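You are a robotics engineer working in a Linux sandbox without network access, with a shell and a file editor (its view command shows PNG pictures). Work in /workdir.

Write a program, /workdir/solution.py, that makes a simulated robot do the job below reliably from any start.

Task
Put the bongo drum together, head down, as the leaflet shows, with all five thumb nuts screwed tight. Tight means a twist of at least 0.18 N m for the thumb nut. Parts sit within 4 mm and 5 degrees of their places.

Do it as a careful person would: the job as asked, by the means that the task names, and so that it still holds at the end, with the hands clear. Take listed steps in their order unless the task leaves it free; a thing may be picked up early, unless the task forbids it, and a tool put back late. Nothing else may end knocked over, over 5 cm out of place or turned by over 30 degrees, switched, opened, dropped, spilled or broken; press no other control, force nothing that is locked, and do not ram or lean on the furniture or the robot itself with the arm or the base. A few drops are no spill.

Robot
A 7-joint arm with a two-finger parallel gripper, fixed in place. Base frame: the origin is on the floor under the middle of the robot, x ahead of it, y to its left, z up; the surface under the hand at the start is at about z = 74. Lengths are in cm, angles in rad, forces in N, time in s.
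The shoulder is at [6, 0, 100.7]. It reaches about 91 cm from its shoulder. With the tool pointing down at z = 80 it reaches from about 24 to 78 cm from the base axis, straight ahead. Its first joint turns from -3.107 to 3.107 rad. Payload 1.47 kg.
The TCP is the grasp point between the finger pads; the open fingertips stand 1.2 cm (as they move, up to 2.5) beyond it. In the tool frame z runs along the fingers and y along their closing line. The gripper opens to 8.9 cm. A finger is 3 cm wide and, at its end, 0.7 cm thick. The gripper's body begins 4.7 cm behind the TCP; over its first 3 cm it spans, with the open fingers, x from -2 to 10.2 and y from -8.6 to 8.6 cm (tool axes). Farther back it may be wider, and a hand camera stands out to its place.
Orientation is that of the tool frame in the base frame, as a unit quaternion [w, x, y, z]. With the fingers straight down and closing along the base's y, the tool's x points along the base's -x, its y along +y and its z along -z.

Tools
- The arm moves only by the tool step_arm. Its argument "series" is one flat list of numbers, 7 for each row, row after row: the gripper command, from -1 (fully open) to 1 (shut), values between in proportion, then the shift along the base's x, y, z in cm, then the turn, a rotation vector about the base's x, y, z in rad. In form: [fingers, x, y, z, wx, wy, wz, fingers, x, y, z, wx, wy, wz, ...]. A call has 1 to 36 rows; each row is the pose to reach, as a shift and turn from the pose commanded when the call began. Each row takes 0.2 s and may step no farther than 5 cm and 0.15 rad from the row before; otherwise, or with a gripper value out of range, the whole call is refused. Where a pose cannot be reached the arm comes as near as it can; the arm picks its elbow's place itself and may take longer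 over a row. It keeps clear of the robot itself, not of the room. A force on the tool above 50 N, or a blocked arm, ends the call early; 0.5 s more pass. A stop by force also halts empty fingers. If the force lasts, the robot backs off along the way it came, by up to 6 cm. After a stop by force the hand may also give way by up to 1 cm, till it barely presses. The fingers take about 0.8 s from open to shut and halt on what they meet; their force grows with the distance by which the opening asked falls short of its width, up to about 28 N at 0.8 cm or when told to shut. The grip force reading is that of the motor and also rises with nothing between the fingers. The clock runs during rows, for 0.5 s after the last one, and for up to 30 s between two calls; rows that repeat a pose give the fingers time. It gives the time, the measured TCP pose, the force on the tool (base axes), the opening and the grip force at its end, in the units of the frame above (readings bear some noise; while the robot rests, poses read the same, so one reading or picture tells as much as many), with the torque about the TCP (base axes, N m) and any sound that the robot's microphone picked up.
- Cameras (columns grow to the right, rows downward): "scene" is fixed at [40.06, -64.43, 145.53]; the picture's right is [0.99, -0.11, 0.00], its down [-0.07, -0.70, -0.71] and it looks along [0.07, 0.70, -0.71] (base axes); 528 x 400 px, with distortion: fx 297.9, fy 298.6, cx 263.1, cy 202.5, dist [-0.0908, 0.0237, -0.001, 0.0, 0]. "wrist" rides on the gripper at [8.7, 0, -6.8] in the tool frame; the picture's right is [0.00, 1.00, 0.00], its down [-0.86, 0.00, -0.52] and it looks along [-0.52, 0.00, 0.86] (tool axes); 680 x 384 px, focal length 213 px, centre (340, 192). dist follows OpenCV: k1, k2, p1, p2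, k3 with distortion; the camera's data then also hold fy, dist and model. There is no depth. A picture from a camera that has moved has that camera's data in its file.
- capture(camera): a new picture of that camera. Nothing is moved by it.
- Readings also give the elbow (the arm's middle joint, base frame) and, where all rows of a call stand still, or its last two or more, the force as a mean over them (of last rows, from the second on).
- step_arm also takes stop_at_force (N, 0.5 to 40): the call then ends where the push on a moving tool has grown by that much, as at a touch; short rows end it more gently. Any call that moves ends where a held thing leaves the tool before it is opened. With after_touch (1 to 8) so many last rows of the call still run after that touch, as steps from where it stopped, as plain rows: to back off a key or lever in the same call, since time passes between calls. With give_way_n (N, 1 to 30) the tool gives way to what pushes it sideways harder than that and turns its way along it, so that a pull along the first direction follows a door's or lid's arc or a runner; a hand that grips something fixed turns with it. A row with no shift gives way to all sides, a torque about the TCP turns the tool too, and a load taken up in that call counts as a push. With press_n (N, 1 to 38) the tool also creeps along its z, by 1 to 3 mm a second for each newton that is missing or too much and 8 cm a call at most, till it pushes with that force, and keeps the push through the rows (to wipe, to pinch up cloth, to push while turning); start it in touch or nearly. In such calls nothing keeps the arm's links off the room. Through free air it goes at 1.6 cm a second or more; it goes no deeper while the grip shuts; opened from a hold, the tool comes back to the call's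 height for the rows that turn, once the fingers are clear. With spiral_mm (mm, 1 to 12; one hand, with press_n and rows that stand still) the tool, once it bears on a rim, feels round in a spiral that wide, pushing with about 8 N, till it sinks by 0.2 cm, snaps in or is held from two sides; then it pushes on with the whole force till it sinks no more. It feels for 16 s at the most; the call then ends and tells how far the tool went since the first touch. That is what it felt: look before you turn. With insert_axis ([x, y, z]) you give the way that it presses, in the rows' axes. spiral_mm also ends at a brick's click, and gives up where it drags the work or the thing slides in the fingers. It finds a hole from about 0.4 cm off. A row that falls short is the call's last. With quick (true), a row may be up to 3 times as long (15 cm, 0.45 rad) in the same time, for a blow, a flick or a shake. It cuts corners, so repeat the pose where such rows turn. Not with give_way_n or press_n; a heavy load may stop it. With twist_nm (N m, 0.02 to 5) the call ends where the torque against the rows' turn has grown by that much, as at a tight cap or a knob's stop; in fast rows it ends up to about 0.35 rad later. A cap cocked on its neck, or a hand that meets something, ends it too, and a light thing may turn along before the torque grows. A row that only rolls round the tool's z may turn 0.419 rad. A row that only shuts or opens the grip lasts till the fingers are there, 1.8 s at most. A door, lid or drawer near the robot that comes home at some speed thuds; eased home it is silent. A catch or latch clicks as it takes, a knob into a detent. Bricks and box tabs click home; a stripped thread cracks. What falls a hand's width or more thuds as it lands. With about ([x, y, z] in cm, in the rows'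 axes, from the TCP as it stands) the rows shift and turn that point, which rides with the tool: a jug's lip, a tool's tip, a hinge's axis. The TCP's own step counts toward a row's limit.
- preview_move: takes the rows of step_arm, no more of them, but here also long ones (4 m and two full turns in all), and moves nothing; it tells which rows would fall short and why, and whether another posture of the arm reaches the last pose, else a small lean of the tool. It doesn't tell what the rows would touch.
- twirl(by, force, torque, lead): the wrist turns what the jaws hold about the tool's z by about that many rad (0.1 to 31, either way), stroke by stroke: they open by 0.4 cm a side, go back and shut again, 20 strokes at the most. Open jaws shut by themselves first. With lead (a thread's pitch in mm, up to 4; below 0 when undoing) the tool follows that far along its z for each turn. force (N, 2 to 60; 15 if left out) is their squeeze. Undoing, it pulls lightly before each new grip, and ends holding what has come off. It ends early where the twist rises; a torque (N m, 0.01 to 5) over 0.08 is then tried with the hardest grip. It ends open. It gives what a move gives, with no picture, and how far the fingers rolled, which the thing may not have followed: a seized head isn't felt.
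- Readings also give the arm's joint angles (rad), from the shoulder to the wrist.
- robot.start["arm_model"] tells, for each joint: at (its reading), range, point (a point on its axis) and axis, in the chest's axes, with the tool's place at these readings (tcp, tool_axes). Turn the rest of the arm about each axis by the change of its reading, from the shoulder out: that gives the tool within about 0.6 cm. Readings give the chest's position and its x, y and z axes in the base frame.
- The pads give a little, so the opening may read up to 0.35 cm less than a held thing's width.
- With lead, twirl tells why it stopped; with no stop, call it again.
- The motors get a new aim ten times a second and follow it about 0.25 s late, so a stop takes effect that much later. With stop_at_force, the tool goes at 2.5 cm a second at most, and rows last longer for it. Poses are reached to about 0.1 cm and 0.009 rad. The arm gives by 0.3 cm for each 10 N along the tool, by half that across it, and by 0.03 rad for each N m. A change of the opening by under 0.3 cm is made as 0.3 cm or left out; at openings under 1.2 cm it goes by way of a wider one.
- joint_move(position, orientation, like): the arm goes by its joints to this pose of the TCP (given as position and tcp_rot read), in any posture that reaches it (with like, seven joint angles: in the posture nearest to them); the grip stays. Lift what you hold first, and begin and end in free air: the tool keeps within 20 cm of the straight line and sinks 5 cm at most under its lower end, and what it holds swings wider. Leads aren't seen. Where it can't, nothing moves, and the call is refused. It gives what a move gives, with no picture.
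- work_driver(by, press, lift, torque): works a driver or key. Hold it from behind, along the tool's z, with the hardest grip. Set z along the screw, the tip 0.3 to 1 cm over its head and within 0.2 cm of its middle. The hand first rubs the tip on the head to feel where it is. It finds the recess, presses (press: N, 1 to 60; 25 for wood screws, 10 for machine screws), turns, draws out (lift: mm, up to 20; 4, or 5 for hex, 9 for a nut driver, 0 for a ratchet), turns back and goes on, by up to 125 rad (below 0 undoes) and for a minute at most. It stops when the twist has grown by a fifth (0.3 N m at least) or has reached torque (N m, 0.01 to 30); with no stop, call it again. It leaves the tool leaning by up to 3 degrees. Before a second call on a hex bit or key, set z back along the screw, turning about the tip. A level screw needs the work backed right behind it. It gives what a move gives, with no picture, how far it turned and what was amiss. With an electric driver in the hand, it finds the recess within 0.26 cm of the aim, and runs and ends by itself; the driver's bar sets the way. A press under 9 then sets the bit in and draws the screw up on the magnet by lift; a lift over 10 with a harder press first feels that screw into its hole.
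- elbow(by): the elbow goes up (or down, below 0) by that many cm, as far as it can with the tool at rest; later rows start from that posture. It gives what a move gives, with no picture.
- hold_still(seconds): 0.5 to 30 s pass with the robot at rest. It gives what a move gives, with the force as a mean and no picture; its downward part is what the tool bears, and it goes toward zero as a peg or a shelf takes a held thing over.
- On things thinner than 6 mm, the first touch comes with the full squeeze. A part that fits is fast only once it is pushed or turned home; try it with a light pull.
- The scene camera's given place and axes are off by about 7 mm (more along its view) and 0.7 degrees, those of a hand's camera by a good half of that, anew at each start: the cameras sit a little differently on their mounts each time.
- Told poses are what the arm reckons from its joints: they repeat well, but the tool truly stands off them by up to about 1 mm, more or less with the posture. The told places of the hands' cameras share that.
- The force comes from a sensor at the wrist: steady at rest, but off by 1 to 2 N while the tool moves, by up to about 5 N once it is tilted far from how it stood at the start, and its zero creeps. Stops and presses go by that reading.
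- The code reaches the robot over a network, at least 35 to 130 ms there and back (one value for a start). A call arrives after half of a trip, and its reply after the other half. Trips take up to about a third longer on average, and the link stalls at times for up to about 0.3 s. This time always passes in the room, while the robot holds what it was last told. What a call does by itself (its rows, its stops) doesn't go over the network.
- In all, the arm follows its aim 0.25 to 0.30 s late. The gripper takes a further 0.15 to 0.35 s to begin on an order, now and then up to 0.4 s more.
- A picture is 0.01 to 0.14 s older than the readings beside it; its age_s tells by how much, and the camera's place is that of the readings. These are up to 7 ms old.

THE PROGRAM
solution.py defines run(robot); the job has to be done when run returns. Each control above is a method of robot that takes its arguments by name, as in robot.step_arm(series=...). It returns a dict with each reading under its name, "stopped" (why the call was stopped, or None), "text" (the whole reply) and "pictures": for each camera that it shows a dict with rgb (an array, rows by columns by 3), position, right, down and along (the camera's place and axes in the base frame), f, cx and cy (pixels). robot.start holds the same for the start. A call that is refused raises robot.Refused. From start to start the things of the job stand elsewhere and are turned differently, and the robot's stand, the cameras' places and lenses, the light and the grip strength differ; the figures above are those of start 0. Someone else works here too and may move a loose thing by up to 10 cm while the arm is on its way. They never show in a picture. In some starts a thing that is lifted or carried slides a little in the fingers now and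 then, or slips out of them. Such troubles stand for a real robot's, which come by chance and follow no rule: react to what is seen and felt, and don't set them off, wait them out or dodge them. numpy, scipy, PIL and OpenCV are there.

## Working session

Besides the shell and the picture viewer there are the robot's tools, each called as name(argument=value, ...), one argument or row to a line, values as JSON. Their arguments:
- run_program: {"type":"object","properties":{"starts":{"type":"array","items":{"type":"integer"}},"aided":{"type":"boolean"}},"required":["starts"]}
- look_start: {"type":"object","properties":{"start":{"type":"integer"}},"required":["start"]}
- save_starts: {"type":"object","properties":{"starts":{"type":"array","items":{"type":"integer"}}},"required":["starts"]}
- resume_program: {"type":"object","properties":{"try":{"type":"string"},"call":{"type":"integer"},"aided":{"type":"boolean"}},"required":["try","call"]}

Start 0 reads:
t: 0.0
position: [29.3, 28.66, 103.13]
tcp_rot: [0.0, 0.0, 1.0, 0.0]
wrist_force: [0.0, 0.0, 0.0]
ft_torque: [0.0, 0.0, 0.0]
gripper_width: 8.88
grip_force: 0.2
joint angles: [0.874, -0.372, 0.012, 2.224, 0.005, 1.29, -2.257]
elbow: [2.3, -4.39, 129.92]
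chest position: [0.02, 0.01, 100.69]
chest axes: [[1.0, -0.0002, 0.0], [0.0002, 1.0, 0.0], [0.0, 0.0, 1.0]]
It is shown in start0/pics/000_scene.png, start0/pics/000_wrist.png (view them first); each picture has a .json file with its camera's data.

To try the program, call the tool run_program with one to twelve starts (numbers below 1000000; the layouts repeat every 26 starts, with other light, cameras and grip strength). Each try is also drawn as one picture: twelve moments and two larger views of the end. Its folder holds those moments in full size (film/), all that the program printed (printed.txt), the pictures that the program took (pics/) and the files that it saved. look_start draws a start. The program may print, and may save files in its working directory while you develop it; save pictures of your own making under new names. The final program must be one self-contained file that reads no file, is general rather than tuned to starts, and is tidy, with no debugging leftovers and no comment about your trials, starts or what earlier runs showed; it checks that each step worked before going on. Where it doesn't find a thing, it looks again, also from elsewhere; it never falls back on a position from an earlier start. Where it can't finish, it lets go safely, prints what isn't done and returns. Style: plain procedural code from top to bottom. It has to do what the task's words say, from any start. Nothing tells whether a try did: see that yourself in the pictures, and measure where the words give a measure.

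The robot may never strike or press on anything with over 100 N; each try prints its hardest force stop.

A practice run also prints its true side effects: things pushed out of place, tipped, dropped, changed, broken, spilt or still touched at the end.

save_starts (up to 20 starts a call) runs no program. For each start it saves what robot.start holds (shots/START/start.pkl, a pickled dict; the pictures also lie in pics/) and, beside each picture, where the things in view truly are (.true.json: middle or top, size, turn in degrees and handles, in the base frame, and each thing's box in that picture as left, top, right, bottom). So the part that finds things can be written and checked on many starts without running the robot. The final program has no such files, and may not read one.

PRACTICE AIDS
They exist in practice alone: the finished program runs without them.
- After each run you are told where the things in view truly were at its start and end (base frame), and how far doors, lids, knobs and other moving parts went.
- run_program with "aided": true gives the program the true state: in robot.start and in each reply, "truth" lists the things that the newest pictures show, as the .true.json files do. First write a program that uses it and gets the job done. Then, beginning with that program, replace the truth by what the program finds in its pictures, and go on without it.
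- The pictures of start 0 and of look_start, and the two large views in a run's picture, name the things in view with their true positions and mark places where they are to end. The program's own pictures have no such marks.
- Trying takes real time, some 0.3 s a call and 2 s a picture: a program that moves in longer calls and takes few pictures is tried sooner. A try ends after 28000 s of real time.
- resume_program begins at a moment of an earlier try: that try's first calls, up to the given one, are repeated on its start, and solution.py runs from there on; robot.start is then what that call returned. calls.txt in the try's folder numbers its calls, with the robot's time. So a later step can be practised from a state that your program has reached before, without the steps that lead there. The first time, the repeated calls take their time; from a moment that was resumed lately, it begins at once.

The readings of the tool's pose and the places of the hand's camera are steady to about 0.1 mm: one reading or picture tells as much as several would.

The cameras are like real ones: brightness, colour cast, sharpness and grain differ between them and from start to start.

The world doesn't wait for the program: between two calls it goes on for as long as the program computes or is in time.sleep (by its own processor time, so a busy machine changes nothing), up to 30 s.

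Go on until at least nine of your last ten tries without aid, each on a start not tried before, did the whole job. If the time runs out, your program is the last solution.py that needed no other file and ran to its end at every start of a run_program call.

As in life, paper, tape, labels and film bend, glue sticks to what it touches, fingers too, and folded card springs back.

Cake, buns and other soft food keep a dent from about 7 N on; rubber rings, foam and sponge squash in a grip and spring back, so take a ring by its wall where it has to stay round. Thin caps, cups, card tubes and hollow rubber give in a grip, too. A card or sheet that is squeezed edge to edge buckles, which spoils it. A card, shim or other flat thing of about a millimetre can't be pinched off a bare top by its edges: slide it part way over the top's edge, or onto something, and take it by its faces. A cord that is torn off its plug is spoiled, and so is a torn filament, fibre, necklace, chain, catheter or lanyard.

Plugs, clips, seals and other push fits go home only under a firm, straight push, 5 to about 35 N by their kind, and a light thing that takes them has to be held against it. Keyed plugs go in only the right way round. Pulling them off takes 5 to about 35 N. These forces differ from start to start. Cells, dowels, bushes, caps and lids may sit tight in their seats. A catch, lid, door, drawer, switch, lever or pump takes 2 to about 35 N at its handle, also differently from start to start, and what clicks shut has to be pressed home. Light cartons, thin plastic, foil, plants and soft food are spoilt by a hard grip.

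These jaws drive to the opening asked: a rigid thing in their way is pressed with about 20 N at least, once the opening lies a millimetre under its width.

```bash
cd /workdir; ls -laR . | head -50; cat start0/pics/*.json; nproc; python3 -c "import cv2, scipy, numpy; print(cv2.__version__, scipy.__version__, numpy.__version__)"
```

```text
.:
total 16
drwxr-xr-x  4 agent agent 4096 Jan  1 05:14 .
drwxr-xr-x 22 root  root  4096 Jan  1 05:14 ..
drwxr-xr-x  2 agent agent 4096 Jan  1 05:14 pics
drwxr-xr-x  3 agent agent 4096 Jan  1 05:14 start0

./pics:
total 8
drwxr-xr-x 2 agent agent 4096 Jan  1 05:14 .
drwxr-xr-x 4 agent agent 4096 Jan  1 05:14 ..

./start0:
total 12
drwxr-xr-x 3 agent agent 4096 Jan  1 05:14 .
drwxr-xr-x 4 agent agent 4096 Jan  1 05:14 ..
drwxr-xr-x 2 agent agent 4096 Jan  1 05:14 pics

./start0/pics:
total 712
drwxr-xr-x 2 agent agent   4096 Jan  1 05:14 .
drwxr-xr-x 3 agent agent   4096 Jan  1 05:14 ..
-rw-r--r-- 1 agent agent    272 Jan  1  1970 000_scene.json
-rw-r--r-- 1 agent agent 298551 Jan  1  1970 000_scene.png
-rw-r--r-- 1 agent agent    195 Jan  1  1970 000_wrist.json
-rw-r--r-- 1 agent agent 411987 Jan  1  1970 000_wrist.png
{"position": [40.06, -64.43, 145.53], "right": [0.9944, -0.1058, 0.0], "down": [-0.0747, -0.7019, -0.7083], "along": [0.0749, 0.7044, -0.7059], "f": 297.9, "cx": 263.1, "cy": 202.5, "fy": 298.6, "dist": [-0.0908, 0.0237, -0.001, 0.0, 0], "model": "radial", "age_s": 0.102}{"position": [20.62, 28.65, 109.93], "right": [0.0006, 1.0, -0.0001], "down": [0.8557, -0.0005, 0.5175], "along": [0.5175, -0.0005, -0.8557], "f": 213.0, "cx": 340.0, "cy": 192.0, "age_s": 0.118}2
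4.12.0 1.16.1 2.3.5
```

View /workdir/start0/pics/000_scene.png

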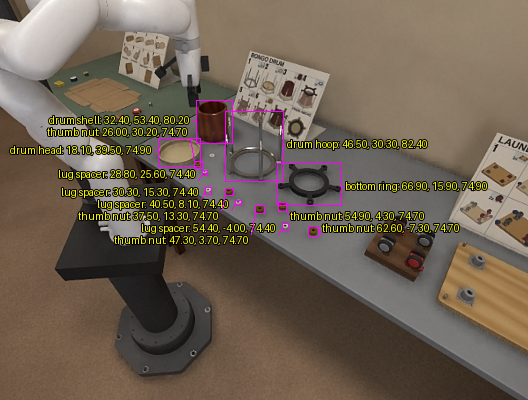

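View /workdir/start0/pics/000_wrist.png

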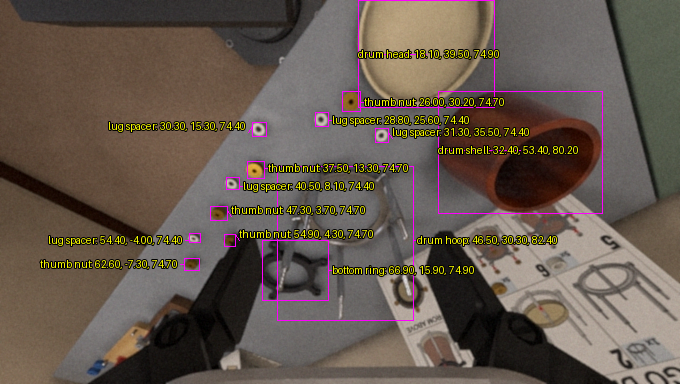

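save_starts(
  starts=[0,1,2,3,4,5,6,7,8,9,10,11,12],
)

```text
shots/0: start.pkl, pics/000_scene.true.json, pics/000_wrist.true.json
shots/1: start.pkl, pics/000_scene.true.json, pics/000_wrist.true.json
shots/2: start.pkl, pics/000_scene.true.json, pics/000_wrist.true.json
shots/3: start.pkl, pics/000_scene.true.json, pics/000_wrist.true.json
shots/4: start.pkl, pics/000_scene.true.json, pics/000_wrist.true.json
shots/5: start.pkl, pics/000_scene.true.json, pics/000_wrist.true.json
shots/6: start.pkl, pics/000_scene.true.json, pics/000_wrist.true.json
shots/7: start.pkl, pics/000_scene.true.json, pics/000_wrist.true.json
shots/8: start.pkl, pics/000_scene.true.json, pics/000_wrist.true.json
shots/9: start.pkl, pics/000_scene.true.json, pics/000_wrist.true.json
shots/10: start.pkl, pics/000_scene.true.json, pics/000_wrist.true.json
shots/11: start.pkl, pics/000_scene.true.json, pics/000_wrist.true.json
shots/12: start.pkl, pics/000_scene.true.json, pics/000_wrist.true.json
```

look_start(
  start=1,
)

```text
t: 0.0
position: [39.42, -13.79, 108.11]
tcp_rot: [0.002, 0.001, 1.0, 0.0]
wrist_force: [0.0, 0.0, 0.0]
ft_torque: [0.0, 0.0, 0.0]
gripper_width: 8.87
grip_force: 0.2
joint angles: [-1.709, -0.796, 0.866, 2.063, 0.581, 1.646, 2.173]
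elbow: [12.51, 17.81, 123.58]
chest position: [0.01, -0.01, 100.71]
chest axes: [[1.0, -0.0002, 0.0], [0.0002, 1.0, 0.0], [0.0, 0.0, 1.0]]
pictures: runs/002_start1/pics/000_scene.png, runs/002_start1/pics/000_wrist.png
```

save_starts(
  starts=[13,14,15,16,17,18,19,20,21,22,23,24,25],
)

```text
shots/13: start.pkl, pics/000_scene.true.json, pics/000_wrist.true.json
shots/14: start.pkl, pics/000_scene.true.json, pics/000_wrist.true.json
shots/15: start.pkl, pics/000_scene.true.json, pics/000_wrist.true.json
shots/16: start.pkl, pics/000_scene.true.json, pics/000_wrist.true.json
shots/17: start.pkl, pics/000_scene.true.json, pics/000_wrist.true.json
shots/18: start.pkl, pics/000_scene.true.json, pics/000_wrist.true.json
shots/19: start.pkl, pics/000_scene.true.json, pics/000_wrist.true.json
shots/20: start.pkl, pics/000_scene.true.json, pics/000_wrist.true.json
shots/21: start.pkl, pics/000_scene.true.json, pics/000_wrist.true.json
shots/22: start.pkl, pics/000_scene.true.json, pics/000_wrist.true.json
shots/23: start.pkl, pics/000_scene.true.json, pics/000_wrist.true.json
shots/24: start.pkl, pics/000_scene.true.json, pics/000_wrist.true.json
shots/25: start.pkl, pics/000_scene.true.json, pics/000_wrist.true.json
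```

```bash
cd /workdir; ls -R shots/0 runs; cat shots/0/pics/000_scene.true.json; echo; python3 -c "
import pickle
d=pickle.load(open('shots/0/start.pkl','rb'))
for k,v in d.items():
    if k=='pictures':
        for c,p in v.items(): print(c,{a:(b if a!='rgb' else b.shape) for a,b in p.items()})
    else: print(k,':',v)
"
```

```text
runs:
002_start1

runs/002_start1:
pics

runs/002_start1/pics:
000_scene.json
000_scene.png
000_wrist.json
000_wrist.png

shots/0:
pics
start.pkl

shots/0/pics:
000_scene.json
000_scene.png
000_scene.true.json
000_wrist.json
000_wrist.png
000_wrist.true.json
{"time_s": 0.0, "things": [{"name": "drum hoop", "centre": [46.5, 30.3, 82.4], "size": [22.1, 21.0, 16.8], "yaw": 48.0, "tilt": 0, "foot_top_z": [74.0, 90.8], "box": [225, 111, 283, 181]}, {"name": "drum head", "centre": [18.1, 39.5, 74.9], "size": [17.0, 17.0, 1.9], "yaw": -50.0, "tilt": 0, "foot_top_z": [74.0, 75.9], "box": [158, 138, 200, 166]}, {"name": "drum shell", "centre": [32.4, 53.4, 80.2], "size": [15.5, 15.5, 12.5], "yaw": -39.0, "tilt": 0, "foot_top_z": [74.0, 86.5], "box": [196, 100, 232, 143]}, {"name": "bottom ring", "centre": [66.9, 15.9, 74.9], "size": [22.1, 21.2, 1.8], "yaw": -46.0, "tilt": 0, "foot_top_z": [74.0, 75.8], "box": [277, 163, 341, 205]}, {"name": "lug spacer", "centre": [40.5, 8.1, 74.4], "size": [2.0, 2.0, 0.9], "yaw": 71.0, "tilt": 0, "foot_top_z": [74.0, 74.9], "box": [235, 200, 241, 205]}, {"name": "lug spacer", "centre": [28.8, 25.6, 74.4], "size": [2.0, 2.0, 0.9], "yaw": 65.0, "tilt": 0, "foot_top_z": [74.0, 74.9], "box": [202, 170, 207, 175]}, {"name": "lug spacer", "centre": [30.3, 15.3, 74.4], "size": [2.0, 2.0, 0.9], "yaw": -131.0, "tilt": 0, "foot_top_z": [74.0, 74.9], "box": [205, 187, 211, 194]}, {"name": "lug spacer", "centre": [31.3, 35.5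, 74.4], "size": [2.0, 2.0, 0.9], "yaw": 121.0, "tilt": 0, "foot_top_z": [74.0, 74.9]}, {"name": "lug spacer", "centre": [54.4, -4.0, 74.4], "size": [2.0, 2.0, 0.9], "yaw": -122.0, "tilt": 0, "foot_top_z": [74.0, 74.9], "box": [282, 223, 288, 230]}, {"name": "thumb nut", "centre": [26.0, 30.2, 74.7], "size": [2.8, 2.8, 1.5], "yaw": -136.0, "tilt": 0, "foot_top_z": [74.0, 75.5], "box": [194, 161, 202, 168]}, {"name": "thumb nut", "centre": [62.6, -7.3, 74.7], "size": [2.8, 2.8, 1.5], "yaw": 9.0, "tilt": 0, "foot_top_z": [74.0, 75.5], "box": [308, 226, 318, 236]}, {"name": "thumb nut", "centre": [54.9, 4.3, 74.7], "size": [2.8, 2.8, 1.5], "yaw": -176.0, "tilt": 0, "foot_top_z": [74.0, 75.5], "box": [278, 202, 286, 211]}, {"name": "thumb nut", "centre": [37.5, 13.3, 74.7], "size": [2.8, 2.8, 1.5], "yaw": 92.0, "tilt": 0, "foot_top_z": [74.0, 75.5], "box": [225, 188, 233, 195]}, {"name": "thumb nut", "centre": [47.3, 3.7, 74.7], "size": [2.8, 2.8, 1.5], "yaw": -59.0, "tilt": 0, "foot_top_z": [74.0, 75.5], "box": [255, 205, 264, 213]}]}
stopped : None
text : t: 0.0
position: [29.3, 28.66, 103.13]
tcp_rot: [0.0, 0.0, 1.0, 0.0]
wrist_force: [0.0, 0.0, 0.0]
ft_torque: [0.0, 0.0, 0.0]
gripper_width: 8.88
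grip_force: 0.2
joint angles: [0.874, -0.372, 0.012, 2.224, 0.005, 1.29, -2.257]
elbow: [2.3, -4.39, 129.92]
chest position: [0.02, 0.01, 100.69]
chest axes: [[1.0, -0.0002, 0.0], [0.0002, 1.0, 0.0], [0.0, 0.0, 1.0]]
t : 0.0
position : [29.3, 28.66, 103.13]
tcp_rot : [0.0, 0.0, 1.0, 0.0]
wrist_force : [0.0, 0.0, 0.0]
ft_torque : [0.0, 0.0, 0.0]
gripper_width : 8.88
grip_force : 0.2
joint angles : [0.874, -0.372, 0.012, 2.224, 0.005, 1.29, -2.257]
elbow : [2.3, -4.39, 129.92]
chest position : [0.02, 0.01, 100.69]
chest axes : [[1.0, -0.0002, 0.0], [0.0002, 1.0, 0.0], [0.0, 0.0, 1.0]]
scene {'position': array([ 40.06, -64.43, 145.53]), 'right': array([ 0.9944, -0.1058,  0.    ]), 'down': array([-0.0747, -0.7019, -0.7083]), 'along': array([ 0.0749,  0.7044, -0.7059]), 'f': 297.9, 'cx': 263.1, 'cy': 202.5, 'fy': 298.6, 'dist': array([-0.0908,  0.0237, -0.001 ,  0.    ,  0.    ]), 'model': 'radial', 'age_s': 0.102, 'rgb': (400, 528, 3)}
wrist {'position': array([ 20.62,  28.65, 109.93]), 'right': array([ 6.e-04,  1.e+00, -1.e-04]), 'down': array([ 8.557e-01, -5.000e-04,  5.175e-01]), 'along': array([ 5.175e-01, -5.000e-04, -8.557e-01]), 'f': 213.0, 'cx': 340.0, 'cy': 192.0, 'age_s': 0.118, 'rgb': (384, 680, 3)}
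arm_model : {'at': [0.87389, -0.37106, 0.01257, 2.22372, 0.00471, 1.28927, -2.25723], 'range': [[-3.05433, 3.05433], [-2.02458, 2.05949], [-3.05433, 3.05433], [-0.05236, 3.15905], [-3.05433, 3.05433], [-1.65806, 3.10669], [-3.05433, 3.05433]], 'point': [[6.0, 0.0, 0.0], [6.0, 0.0, 0.0], [-0.82, -8.15, 27.31], [2.27, -4.35, 29.21], [24.46, 22.78, 27.13], [24.46, 22.78, 27.13], [29.27, 28.66, 17.42]], 'axis': [[0.0, 0.0, 1.0], [-0.7668, 0.6418, 0.0], [-0.2328, -0.2781, 0.9319], [-0.7743, 0.6328, -0.0046], [0.6088, 0.743, -0.2782], [-0.7735, 0.6338, 0.0], [-0.0001, -0.0002, -1.0]], 'slides': [False, False, False, False, False, False, False], 'tcp': [29.27, 28.66, 2.44], 'tool_axes': [[-1.0, 0.0, 0.0001], [0.0, 1.0, -0.0002], [-0.0001, -0.0002, -1.0]]}
```

View /workdir/runs/002_start1/pics/000_scene.png

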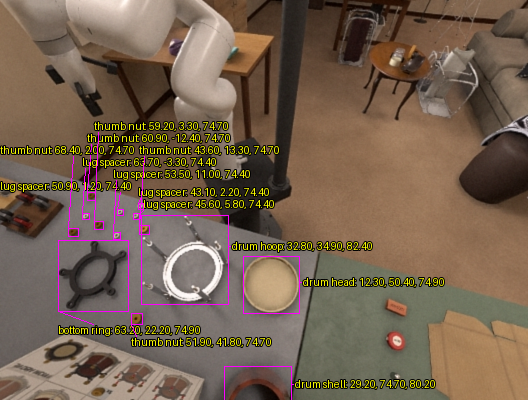

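View /workdir/runs/002_start1/pics/000_wrist.png

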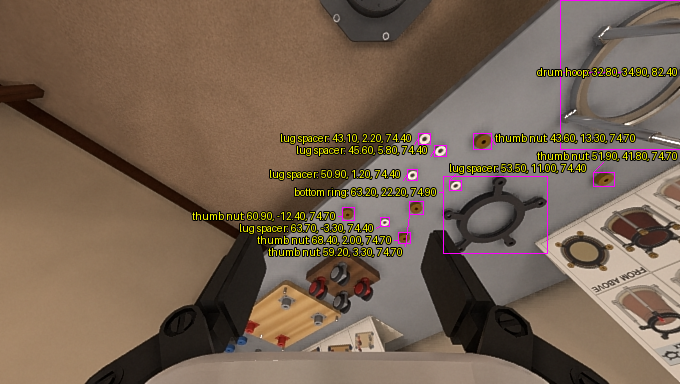

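```bash
cd /workdir; cat > survey.py <<'E'
import json,pickle,numpy as np,cv2
for s in range(26):
    d=pickle.load(open(f'shots/{s}/start.pkl','rb'))
    t=json.load(open(f'shots/{s}/pics/000_scene.true.json'))['things']
    t2=json.load(open(f'shots/{s}/pics/000_wrist.true.json'))['things']
    print('==',s,'tcp',d['position'],'cam',d['pictures']['scene']['position'],'chest',d['chest position'],len(t),len(t2), d['pictures']['scene']['rgb'].shape, d['pictures']['wrist']['f'], d['pictures']['wrist'].get('dist'))
    for x in t:
        if 'nut' in x['name'] or 'spacer' in x['name']: continue
        c=x['centre']
        print('   ',x['name'],c,x['size'],x['yaw'],x['tilt'],x['foot_top_z'],'r=%.0f'%np.hypot(c[0]-6,c[1]),'box' in x)
    for n in ['lug spacer','thumb nut']:
        xs=[x for x in t if x['name']==n]
        print('   ',n,xs[0]['size'],[(x['centre'][0],x['centre'][1]) for x in xs], set(x['tilt'] for x in xs))
E
python3 survey.py
```

```text
== 0 tcp [29.3, 28.66, 103.13] cam [ 40.06 -64.43 145.53] chest [0.02, 0.01, 100.69] 14 14 (400, 528, 3) 213.0 None
    drum hoop [46.5, 30.3, 82.4] [22.1, 21.0, 16.8] 48.0 0 [74.0, 90.8] r=51 True
    drum head [18.1, 39.5, 74.9] [17.0, 17.0, 1.9] -50.0 0 [74.0, 75.9] r=41 True
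    drum shell [32.4, 53.4, 80.2] [15.5, 15.5, 12.5] -39.0 0 [74.0, 86.5] r=60 True
    bottom ring [66.9, 15.9, 74.9] [22.1, 21.2, 1.8] -46.0 0 [74.0, 75.8] r=63 True
    lug spacer [2.0, 2.0, 0.9] [(40.5, 8.1), (28.8, 25.6), (30.3, 15.3), (31.3, 35.5), (54.4, -4.0)] {0}
    thumb nut [2.8, 2.8, 1.5] [(26.0, 30.2), (62.6, -7.3), (54.9, 4.3), (37.5, 13.3), (47.3, 3.7)] {0}
== 1 tcp [39.42, -13.79, 108.11] cam [ 21.8   64.6  145.42] chest [0.01, -0.01, 100.71] 14 14 (400, 528, 3) 213.0 None
    drum hoop [32.8, 34.9, 82.4] [22.1, 21.0, 16.8] -138.0 0 [74.0, 90.8] r=44 True
    drum head [12.3, 50.4, 74.9] [17.0, 17.0, 1.9] -38.0 0 [74.0, 75.9] r=51 True
    drum shell [29.2, 74.7, 80.2] [15.5, 15.5, 12.5] 179.0 0 [74.0, 86.5] r=78 True
    bottom ring [63.2, 22.2, 74.9] [22.1, 21.2, 1.8] -44.0 0 [74.0, 75.8] r=61 True
    lug spacer [2.0, 2.0, 0.9] [(45.6, 5.8), (43.1, 2.2), (50.9, 1.2), (53.5, 11.0), (63.7, -3.3)] {0}
    thumb nut [2.8, 2.8, 1.5] [(43.6, 13.3), (60.9, -12.4), (51.9, 41.8), (68.4, 2.0), (59.2, 3.3)] {0}
== 2 tcp [41.25, 33.97, 104.51] cam [  5.03  64.73 145.33] chest [-0.01, 0.01, 100.71] 14 14 (400, 528, 3) 213.0 None
    drum hoop [23.0, 56.0, 82.4] [22.1, 21.0, 16.8] 8.0 0 [74.0, 90.8] r=59 True
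    drum head [-4.2, 42.3, 74.9] [17.0, 17.0, 1.9] 89.0 0 [74.0, 75.9] r=44 True
    drum shell [-9.8, 68.8, 80.2] [15.5, 15.5, 12.5] 10.0 0 [74.0, 86.5] r=71 True
    bottom ring [52.5, 59.9, 74.9] [22.1, 21.2, 1.8] 178.0 0 [74.0, 75.8] r=76 True
    lug spacer [2.0, 2.0, 0.9] [(48.3, 41.1), (24.2, 39.3), (63.8, 33.2), (30.4, 35.2), (55.0, 41.3)] {0}
    thumb nut [2.8, 2.8, 1.5] [(31.7, 41.0), (42.3, 44.9), (60.3, 41.1), (36.5, 36.2), (43.7, 34.4)] {0}
== 3 tcp [26.46, 38.89, 108.17] cam [ 39.65  65.02 145.36] chest [0.0, -0.01, 100.71] 13 13 (400, 528, 3) 213.0 None
    drum hoop [13.5, 51.6, 82.4] [22.1, 21.0, 16.8] 1.0 0 [74.0, 90.8] r=52 True
    drum head [-12.8, 40.4, 74.9] [17.0, 17.0, 1.9] 20.0 0 [74.0, 75.9] r=45 True
    drum shell [-18.4, 64.9, 80.2] [15.5, 15.5, 12.5] -90.0 0 [74.0, 86.5] r=69 True
    bottom ring [40.0, 47.2, 74.9] [22.1, 21.2, 1.8] -1.0 0 [74.0, 75.8] r=58 True
    lug spacer [2.0, 2.0, 0.9] [(44.1, 27.7), (20.6, 29.0), (39.1, 28.9), (58.5, 38.2)] {0}
    thumb nut [2.8, 2.8, 1.5] [(30.0, 24.1), (29.2, 32.0), (48.9, 61.8), (8.6, 31.3), (56.4, 50.9)] {0}
== 4 tcp [12.45, -38.75, 105.52] cam [ 22.16  49.49 145.49] chest [-0.01, -0.0, 100.7] 14 14 (400, 528, 3) 213.0 None
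    drum hoop [48.8, -11.3, 82.4] [22.1, 21.0, 16.8] 94.0 0 [74.0, 90.8] r=44 True
    drum head [28.7, 15.1, 74.9] [17.0, 17.0, 1.9] -143.0 0 [74.0, 75.9] r=27 True
    drum shell [52.9, 19.5, 80.2] [15.5, 15.5, 12.5] -88.0 0 [74.0, 86.5] r=51 True
    bottom ring [48.5, -35.5, 74.9] [22.1, 21.2, 1.8] -90.0 0 [74.0, 75.8] r=55 True
    lug spacer [2.0, 2.0, 0.9] [(31.8, -17.2), (23.0, -1.8), (30.6, -57.6), (23.0, -28.4), (33.0, -38.3)] {0}
    thumb nut [2.8, 2.8, 1.5] [(23.4, -22.9), (34.2, -4.9), (34.1, -30.2), (30.1, -43.6), (24.9, -9.3)] {0}
== 5 tcp [8.71, 51.65, 106.49] cam [ 39.71  64.81 145.36] chest [-0.0, 0.01, 100.7] 15 15 (400, 528, 3) 213.0 None
    drum hoop [23.4, 50.7, 82.4] [22.1, 21.0, 16.8] 16.0 0 [74.0, 90.8] r=54 True
    drum head [-5.5, 35.8, 74.9] [17.0, 17.0, 1.9] 12.0 0 [74.0, 75.9] r=38 True
    drum shell [-9.0, 58.9, 80.2] [15.5, 15.5, 12.5] -23.0 0 [74.0, 86.5] r=61 True
    bottom ring [50.7, 52.9, 74.9] [22.1, 21.2, 1.8] 5.0 0 [74.0, 75.8] r=69 True
    leaflet [30.7, 79.2, 87.3] [42.0, 19.3, 26.5] 0.0 0 [74.0, 100.5] r=83 True
    lug spacer [2.0, 2.0, 0.9] [(29.5, 29.3), (44.2, 35.0), (35.7, 32.1), (70.4, 45.5), (65.5, 33.9)] {0}
    thumb nut [2.8, 2.8, 1.5] [(8.0, 33.2), (60.8, 34.4), (23.3, 27.7), (61.3, 27.9), (54.7, 34.3)] {0}
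== 6 tcp [25.43, -32.09, 108.85] cam [ 39.84  49.54 145.45] chest [0.0, -0.0, 100.72] 14 14 (400, 528, 3) 213.0 None
    drum hoop [46.4, -4.4, 82.4] [22.1, 21.0, 16.8] -31.0 0 [74.0, 90.8] r=41 True
    drum head [29.7, 25.2, 74.9] [17.0, 17.0, 1.9] -160.0 0 [74.0, 75.9] r=35 True
    drum shell [61.6, 24.7, 80.2] [15.5, 15.5, 12.5] -109.0 0 [74.0, 86.5] r=61 True
    bottom ring [48.8, -35.0, 74.9] [22.1, 21.2, 1.8] 88.0 0 [74.0, 75.8] r=55 True
    lug spacer [2.0, 2.0, 0.9] [(23.7, -16.0), (25.5, -3.0), (33.5, -39.8), (23.8, -45.5), (34.0, -33.5)] {0}
    thumb nut [2.8, 2.8, 1.5] [(28.9, -43.1), (32.4, -26.4), (35.8, -51.0), (29.8, -60.8), (29.2, -36.2)] {0}
== 7 tcp [2.96, 38.86, 101.83] cam [ 39.68  64.66 129.43] chest [0.0, -0.01, 100.72] 15 15 (400, 528, 3) 213.0 None
    drum hoop [6.2, 46.0, 82.4] [22.1, 21.0, 16.8] 1.0 0 [74.0, 90.8] r=46 True
    drum head [-23.2, 35.4, 74.9] [17.0, 17.0, 1.9] -113.0 0 [74.0, 75.9] r=46 True
    drum shell [-19.9, 57.5, 80.2] [15.5, 15.5, 12.5] 175.0 0 [74.0, 86.5] r=63 True
    bottom ring [31.1, 52.2, 74.9] [22.1, 21.2, 1.8] 1.0 0 [74.0, 75.8] r=58 True
    leaflet [11.9, 78.2, 87.3] [42.0, 19.3, 26.5] -5.0 0 [74.0, 100.5] r=78 True
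    lug spacer [2.0, 2.0, 0.9] [(33.5, 33.4), (55.6, 33.5), (45.0, 28.8), (46.0, 46.1), (40.6, 32.3)] {0}
    thumb nut [2.8, 2.8, 1.5] [(5.7, 62.6), (21.2, 33.1), (0.1, 31.2), (55.9, 39.9), (28.4, 29.5)] {0}
== 8 tcp [25.78, 33.09, 102.8] cam [ 39.79  64.84 129.33] chest [-0.02, -0.02, 100.69] 14 14 (400, 528, 3) 213.0 None
    drum hoop [11.0, 62.0, 82.4] [22.1, 21.0, 16.8] -102.0 0 [74.0, 90.8] r=62 True
    drum head [-19.5, 47.2, 74.9] [17.0, 17.0, 1.9] -5.0 0 [74.0, 75.9] r=54 True
    drum shell [-18.7, 68.3, 80.2] [15.5, 15.5, 12.5] -85.0 0 [74.0, 86.5] r=73 True
    bottom ring [41.7, 62.5, 74.9] [22.1, 21.2, 1.8] -91.0 0 [74.0, 75.8] r=72 True
    lug spacer [2.0, 2.0, 0.9] [(-5.6, 39.5), (26.3, 53.6), (39.1, 41.1), (49.9, 36.2), (51.9, 46.6)] {0}
    thumb nut [2.8, 2.8, 1.5] [(22.1, 44.5), (60.1, 55.7), (34.1, 40.4), (42.4, 48.2), (7.5, 41.3)] {0}
== 9 tcp [42.32, 9.29, 108.83] cam [ 21.95  64.64 145.36] chest [-0.0, -0.01, 100.69] 14 14 (400, 528, 3) 213.0 None
    drum hoop [24.0, 52.8, 82.4] [22.1, 21.0, 16.8] 0.0 0 [74.0, 90.8] r=56 True
    drum head [-2.1, 45.9, 74.9] [17.0, 17.0, 1.9] -40.0 0 [74.0, 75.9] r=47 True
    drum shell [-7.5, 70.5, 80.2] [15.5, 15.5, 12.5] 179.0 0 [74.0, 86.5] r=72 True
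    bottom ring [61.8, 56.7, 74.9] [22.1, 21.2, 1.8] 177.0 0 [74.0, 75.8] r=80 True
    lug spacer [2.0, 2.0, 0.9] [(38.6, 33.6), (31.0, 30.9), (42.7, 60.1), (42.8, 48.8), (58.0, 41.6)] {0}
    thumb nut [2.8, 2.8, 1.5] [(39.2, 38.1), (31.0, 67.6), (29.9, 37.2), (39.1, 55.9), (70.3, 41.1)] {0}
== 10 tcp [8.75, 37.4, 110.37] cam [ 39.66  64.58 129.49] chest [0.0, -0.01, 100.7] 14 14 (400, 528, 3) 213.0 None
    drum hoop [17.7, 50.4, 82.4] [22.1, 21.0, 16.8] -178.0 0 [74.0, 90.8] r=52 True
    drum head [-8.2, 35.1, 74.9] [17.0, 17.0, 1.9] 110.0 0 [74.0, 75.9] r=38 True
    drum shell [-6.1, 56.6, 80.2] [15.5, 15.5, 12.5] 4.0 0 [74.0, 86.5] r=58 True
    bottom ring [44.5, 53.5, 74.9] [22.1, 21.2, 1.8] 0.0 0 [74.0, 75.8] r=66 True
    lug spacer [2.0, 2.0, 0.9] [(60.2, 42.1), (27.1, 34.0), (49.3, 35.1), (37.1, 39.1), (59.0, 29.9)] {0}
    thumb nut [2.8, 2.8, 1.5] [(13.2, 30.1), (68.1, 41.5), (44.0, 32.7), (50.3, 29.4), (63.1, 55.3)] {0}
== 11 tcp [36.64, 16.28, 102.57] cam [ 22.14 -49.43 129.54] chest [0.0, -0.01, 100.71] 14 14 (400, 528, 3) 213.0 None
    drum hoop [51.7, 29.4, 82.4] [22.1, 21.0, 16.8] -46.0 0 [74.0, 90.8] r=54 True
    drum head [23.4, 43.1, 74.9] [17.0, 17.0, 1.9] -144.0 0 [74.0, 75.9] r=46 True
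    drum shell [42.6, 52.2, 80.2] [15.5, 15.5, 12.5] 133.0 0 [74.0, 86.5] r=64 True
    bottom ring [73.5, 16.2, 74.9] [22.1, 21.2, 1.8] -45.0 0 [74.0, 75.8] r=69 True
    lug spacer [2.0, 2.0, 0.9] [(48.4, 12.7), (63.5, 5.2), (59.1, 11.4), (39.2, 19.6), (42.9, 15.5)] {0}
    thumb nut [2.8, 2.8, 1.5] [(88.7, 5.4), (63.4, 39.9), (71.0, -2.3), (68.5, -12.7), (52.0, 7.0)] {0}
== 12 tcp [15.36, 43.84, 104.58] cam [ 39.81  64.77 145.34] chest [0.02, 0.02, 100.68] 14 14 (400, 528, 3) 213.0 None
    drum hoop [11.7, 56.2, 82.4] [22.1, 21.0, 16.8] -92.0 0 [74.0, 90.8] r=56 True
    drum head [-20.8, 44.8, 74.9] [17.0, 17.0, 1.9] 151.0 0 [74.0, 75.9] r=52 True
    drum shell [-23.1, 67.3, 80.2] [15.5, 15.5, 12.5] -13.0 0 [74.0, 86.5] r=73 True
    bottom ring [35.5, 63.5, 74.9] [22.1, 21.2, 1.8] 0.0 0 [74.0, 75.8] r=70 True
    lug spacer [2.0, 2.0, 0.9] [(26.5, 45.9), (34.7, 41.7), (48.5, 46.9), (57.5, 40.3), (41.9, 49.7)] {0}
    thumb nut [2.8, 2.8, 1.5] [(46.6, 38.3), (32.5, 48.4), (9.5, 38.9), (50.9, 52.3), (40.8, 42.1)] {0}
== 13 tcp [-11.65, 39.53, 103.96] cam [ 39.76  49.99 129.32] chest [-0.02, -0.01, 100.7] 14 14 (400, 528, 3) 213.0 None
    drum hoop [12.4, 56.2, 82.4] [22.1, 21.0, 16.8] -1.0 0 [74.0, 90.8] r=57 True
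    drum head [-9.5, 46.8, 74.9] [17.0, 17.0, 1.9] 0.0 0 [74.0, 75.9] r=49 True
    drum shell [-10.6, 66.4, 80.2] [15.5, 15.5, 12.5] -103.0 0 [74.0, 86.5] r=68 True
    bottom ring [40.5, 63.5, 74.9] [22.1, 21.2, 1.8] 0.0 0 [74.0, 75.8] r=72 True
    lug spacer [2.0, 2.0, 0.9] [(63.9, 47.2), (57.8, 50.6), (8.5, 41.9), (35.1, 44.1), (56.2, 68.8)] {0}
    thumb nut [2.8, 2.8, 1.5] [(26.8, 46.4), (39.8, 47.5), (25.0, 69.9), (45.7, 49.6), (50.9, 47.1)] {0}
== 14 tcp [19.26, 37.63, 106.43] cam [ 22.    64.64 145.37] chest [0.0, -0.01, 100.71] 14 14 (400, 528, 3) 213.0 None
    drum hoop [20.0, 47.3, 82.4] [22.1, 21.0, 16.8] 3.0 0 [74.0, 90.8] r=49 True
    drum head [-11.0, 32.6, 74.9] [17.0, 17.0, 1.9] -153.0 0 [74.0, 75.9] r=37 True
    drum shell [-7.8, 56.7, 80.2] [15.5, 15.5, 12.5] 13.0 0 [74.0, 86.5] r=58 True
    bottom ring [46.7, 53.3, 74.9] [22.1, 21.2, 1.8] 2.0 0 [74.0, 75.8] r=67 True
    lug spacer [2.0, 2.0, 0.9] [(16.0, 28.6), (42.8, 35.7), (63.9, 53.6), (43.3, 30.0), (50.3, 38.9)] {0}
    thumb nut [2.8, 2.8, 1.5] [(16.2, 66.7), (22.0, 63.6), (68.7, 36.4), (37.0, 35.2), (52.3, 32.2)] {0}
== 15 tcp [40.46, 10.33, 104.08] cam [  5.49 -64.57 129.6 ] chest [-0.0, 0.0, 100.7] 14 14 (400, 528, 3) 213.0 None
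    drum hoop [44.1, -4.6, 82.4] [22.1, 21.0, 16.8] -87.0 0 [74.0, 90.8] r=38 True
    drum head [29.0, 21.7, 74.9] [17.0, 17.0, 1.9] -22.0 0 [74.0, 75.9] r=32 True
    drum shell [51.3, 24.3, 80.2] [15.5, 15.5, 12.5] -177.0 0 [74.0, 86.5] r=51 True
    bottom ring [49.4, -28.8, 74.9] [22.1, 21.2, 1.8] -90.0 0 [74.0, 75.8] r=52 True
    lug spacer [2.0, 2.0, 0.9] [(22.1, -10.4), (32.1, -39.9), (27.0, 3.5), (34.7, -34.5), (23.0, -46.5)] {0}
    thumb nut [2.8, 2.8, 1.5] [(58.9, 4.1), (27.8, -12.4), (32.3, -28.8), (28.1, -18.1), (35.7, -48.3)] {0}
== 16 tcp [45.58, -0.81, 107.97] cam [ 22.38 -49.31 129.89] chest [-0.0, 0.01, 100.7] 14 14 (400, 528, 3) 213.0 None
    drum hoop [46.1, 38.8, 82.4] [22.1, 21.0, 16.8] -38.0 0 [74.0, 90.8] r=56 True
    drum head [21.9, 51.4, 74.9] [17.0, 17.0, 1.9] 152.0 0 [74.0, 75.9] r=54 True
    drum shell [35.7, 69.0, 80.2] [15.5, 15.5, 12.5] 27.0 0 [74.0, 86.5] r=75 True
    bottom ring [82.8, 16.3, 74.9] [22.1, 21.2, 1.8] 26.0 0 [74.0, 75.8] r=79 True
    lug spacer [2.0, 2.0, 0.9] [(59.0, -1.6), (48.0, 15.6), (31.2, 23.4), (46.4, 9.2), (68.8, 4.5)] {0}
    thumb nut [2.8, 2.8, 1.5] [(16.4, 34.4), (42.5, 17.2), (51.9, 22.2), (54.2, 15.8), (78.5, -6.3)] {0}
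== 17 tcp [23.35, -44.62, 111.27] cam [ 40.09 -64.49 129.47] chest [-0.0, 0.01, 100.7] 14 14 (400, 528, 3) 213.0 None
    drum hoop [42.8, -14.2, 82.4] [22.1, 21.0, 16.8] -86.0 0 [74.0, 90.8] r=39 True
    drum head [28.4, 12.9, 74.9] [17.0, 17.0, 1.9] 32.0 0 [74.0, 75.9] r=26 True
    drum shell [52.8, 9.0, 80.2] [15.5, 15.5, 12.5] -99.0 0 [74.0, 86.5] r=48 True
    bottom ring [49.3, -51.4, 74.9] [22.1, 21.2, 1.8] -12.0 0 [74.0, 75.8] r=67 True
    lug spacer [2.0, 2.0, 0.9] [(30.3, -39.7), (29.5, -49.7), (43.6, -35.7), (24.7, -15.7), (24.1, -44.2)] {0}
    thumb nut [2.8, 2.8, 1.5] [(31.8, -61.4), (27.9, -11.1), (57.5, -22.1), (25.6, -35.6), (24.9, -48.7)] {0}
== 18 tcp [38.01, 9.59, 110.97] cam [  5.12  49.71 145.35] chest [0.0, 0.01, 100.71] 14 14 (400, 528, 3) 213.0 None
    drum hoop [25.4, 48.7, 82.4] [22.1, 21.0, 16.8] -5.0 0 [74.0, 90.8] r=52 True
    drum head [-0.3, 36.7, 74.9] [17.0, 17.0, 1.9] 1.0 0 [74.0, 75.9] r=37 True
    drum shell [-2.2, 56.5, 80.2] [15.5, 15.5, 12.5] -106.0 0 [74.0, 86.5] r=57 True
    bottom ring [51.4, 54.8, 74.9] [22.1, 21.2, 1.8] 0.0 0 [74.0, 75.8] r=71 True
    lug spacer [2.0, 2.0, 0.9] [(55.8, 31.9), (42.9, 36.4), (58.2, 39.2), (44.3, 29.9), (66.9, 56.2)] {0}
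    thumb nut [2.8, 2.8, 1.5] [(18.9, 31.0), (12.5, 28.0), (38.1, 30.2), (67.9, 27.8), (68.2, 38.0)] {0}
== 19 tcp [36.78, 30.74, 111.82] cam [  5.58  64.8  129.56] chest [0.01, 0.0, 100.71] 14 14 (400, 528, 3) 213.0 None
    drum hoop [59.5, 31.5, 82.4] [22.1, 21.0, 16.8] -39.0 0 [74.0, 90.8] r=62 True
    drum head [24.5, 39.7, 74.9] [17.0, 17.0, 1.9] 127.0 0 [74.0, 75.9] r=44 True
    drum shell [41.0, 52.6, 80.2] [15.5, 15.5, 12.5] 59.0 0 [74.0, 86.5] r=63 True
    bottom ring [88.0, 6.7, 74.9] [22.1, 21.2, 1.8] -102.0 0 [74.0, 75.8] r=82 True
    lug spacer [2.0, 2.0, 0.9] [(43.3, 25.0), (37.0, 31.4), (37.8, 23.8), (72.0, -4.7), (75.2, -16.4)] {0}
    thumb nut [2.8, 2.8, 1.5] [(55.6, 11.5), (60.6, 8.8), (71.7, 18.1), (49.2, 8.1), (50.6, 17.2)] {0}
== 20 tcp [20.35, 38.83, 106.48] cam [ 39.75  64.74 129.37] chest [-0.0, 0.01, 100.69] 14 14 (400, 528, 3) 213.0 None
    drum hoop [11.0, 49.1, 82.4] [22.1, 21.0, 16.8] 8.0 0 [74.0, 90.8] r=49 True
    drum head [-15.1, 38.9, 74.9] [17.0, 17.0, 1.9] -43.0 0 [74.0, 75.9] r=44 True
    drum shell [-18.1, 67.3, 80.2] [15.5, 15.5, 12.5] -15.0 0 [74.0, 86.5] r=71 True
    bottom ring [42.2, 55.0, 74.9] [22.1, 21.2, 1.8] -1.0 0 [74.0, 75.8] r=66 True
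    lug spacer [2.0, 2.0, 0.9] [(38.5, 37.7), (27.6, 71.4), (46.4, 34.0), (28.2, 41.0), (59.7, 40.4)] {0}
    thumb nut [2.8, 2.8, 1.5] [(14.5, 65.4), (61.8, 47.2), (27.4, 52.4), (33.4, 39.5), (59.0, 34.1)] {0}
== 21 tcp [47.2, -19.08, 109.72] cam [ 22.38  64.53 145.56] chest [-0.01, 0.0, 100.69] 15 15 (400, 528, 3) 213.0 None
    drum hoop [46.4, -6.8, 82.4] [22.1, 21.0, 16.8] -93.0 0 [74.0, 90.8] r=41 True
    drum head [36.5, 20.7, 74.9] [17.0, 17.0, 1.9] 91.0 0 [74.0, 75.9] r=37 True
    drum shell [63.3, 25.0, 80.2] [15.5, 15.5, 12.5] -13.0 0 [74.0, 86.5] r=63 True
    bottom ring [50.5, -33.2, 74.9] [22.1, 21.2, 1.8] -89.0 0 [74.0, 75.8] r=56 True
    leaflet [76.8, -13.6, 87.3] [42.0, 19.3, 26.5] -97.0 0 [74.0, 100.5] r=72 True
    lug spacer [2.0, 2.0, 0.9] [(34.4, -36.4), (33.8, -31.5), (27.2, 2.9), (28.3, -6.5), (38.2, -56.3)] {0}
    thumb nut [2.8, 2.8, 1.5] [(31.4, -49.5), (28.4, -35.7), (32.6, -22.6), (30.2, -57.1), (39.6, -47.7)] {0}
== 22 tcp [17.65, 32.79, 109.62] cam [ 39.64  64.92 145.32] chest [-0.0, 0.0, 100.72] 14 14 (400, 528, 3) 213.0 None
    drum hoop [17.7, 51.0, 82.4] [22.1, 21.0, 16.8] 2.0 0 [74.0, 90.8] r=52 True
    drum head [-4.0, 40.1, 74.9] [17.0, 17.0, 1.9] 2.0 0 [74.0, 75.9] r=41 True
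    drum shell [-10.9, 61.6, 80.2] [15.5, 15.5, 12.5] -81.0 0 [74.0, 86.5] r=64 True
    bottom ring [47.8, 59.7, 74.9] [22.1, 21.2, 1.8] 0.0 0 [74.0, 75.8] r=73 True
    lug spacer [2.0, 2.0, 0.9] [(27.2, 70.0), (64.5, 43.3), (52.5, 35.7), (38.5, 37.6), (43.8, 36.0)] {0}
    thumb nut [2.8, 2.8, 1.5] [(20.6, 35.3), (57.1, 35.9), (39.9, 43.6), (53.4, 43.5), (26.3, 34.4)] {0}
== 23 tcp [7.0, 50.48, 108.27] cam [ 22.01  64.8  145.31] chest [0.01, 0.0, 100.69] 15 15 (400, 528, 3) 213.0 None
    drum hoop [14.9, 53.9, 82.4] [22.1, 21.0, 16.8] 6.0 0 [74.0, 90.8] r=55 True
    drum head [-11.9, 39.8, 74.9] [17.0, 17.0, 1.9] 104.0 0 [74.0, 75.9] r=44 True
    drum shell [-17.7, 61.2, 80.2] [15.5, 15.5, 12.5] 0.0 0 [74.0, 86.5] r=66 True
    bottom ring [43.4, 60.3, 74.9] [22.1, 21.2, 1.8] 4.0 0 [74.0, 75.8] r=71 True
    leaflet [3.4, 83.1, 87.3] [42.0, 19.3, 26.5] -6.0 0 [74.0, 100.5] r=83 True
    lug spacer [2.0, 2.0, 0.9] [(28.2, 35.7), (55.1, 46.0), (52.8, 36.3), (31.7, 43.9), (47.3, 35.2)] {0}
    thumb nut [2.8, 2.8, 1.5] [(2.7, 39.1), (43.6, 41.6), (9.0, 33.4), (15.5, 34.5), (51.0, 41.2)] {0}
== 24 tcp [17.2, 35.2, 110.19] cam [ 22.    49.94 129.28] chest [-0.01, 0.01, 100.71] 14 14 (400, 528, 3) 213.0 None
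    drum hoop [3.7, 54.2, 82.4] [22.1, 21.0, 16.8] 172.0 0 [74.0, 90.8] r=54 True
    drum head [-22.1, 33.8, 74.9] [17.0, 17.0, 1.9] 116.0 0 [74.0, 75.9] r=44 True
    drum shell [-22.1, 58.6, 80.2] [15.5, 15.5, 12.5] -5.0 0 [74.0, 86.5] r=65 True
    bottom ring [35.4, 54.4, 74.9] [22.1, 21.2, 1.8] 2.0 0 [74.0, 75.8] r=62 True
    lug spacer [2.0, 2.0, 0.9] [(-0.5, 25.3), (4.3, 38.4), (33.1, 31.4), (22.0, 29.5), (54.5, 38.3)] {0}
    thumb nut [2.8, 2.8, 1.5] [(49.6, 32.3), (14.9, 38.2), (29.6, 36.4), (42.0, 34.3), (58.7, 44.5)] {0}
== 25 tcp [26.88, -32.33, 104.8] cam [ 40.06  64.33 145.64] chest [-0.01, 0.0, 100.69] 14 14 (400, 528, 3) 213.0 None
    drum hoop [42.8, -14.0, 82.4] [22.1, 21.0, 16.8] -90.0 0 [74.0, 90.8] r=39 True
    drum head [32.3, 11.7, 74.9] [17.0, 17.0, 1.9] 9.0 0 [74.0, 75.9] r=29 True
    drum shell [53.0, 9.7, 80.2] [15.5, 15.5, 12.5] -97.0 0 [74.0, 86.5] r=48 True
    bottom ring [48.7, -52.0, 74.9] [22.1, 21.2, 1.8] -13.0 0 [74.0, 75.8] r=67 True
    lug spacer [2.0, 2.0, 0.9] [(26.6, -8.2), (23.6, -36.1), (28.0, -58.8), (31.0, -48.2), (31.8, -65.5)] {0}
    thumb nut [2.8, 2.8, 1.5] [(41.1, -28.8), (32.2, -32.1), (25.3, -47.5), (24.3, -18.8), (29.1, -53.6)] {0}
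```

```bash
cd /workdir; cat > mont.py <<'E'
import pickle,numpy as np,cv2
for cam in ['scene','wrist']:
  for k in range(3):
    ims=[]
    for s in range(k*9,k*9+9):
        if s<26:
            im=pickle.load(open(f'shots/{s}/start.pkl','rb'))['pictures'][cam]['rgb'][:,:,::-1].copy()
            cv2.putText(im,str(s),(5,25),0,0.8,(0,255,255),2)
        else: im=np.zeros_like(im)
        ims.append(im)
    cv2.imwrite(f'pics/m_{cam}{k}.png',np.vstack([np.hstack(ims[i*3:i*3+3]) for i in range(3)]))
E
python3 mont.py
```

```text
(no output)
```

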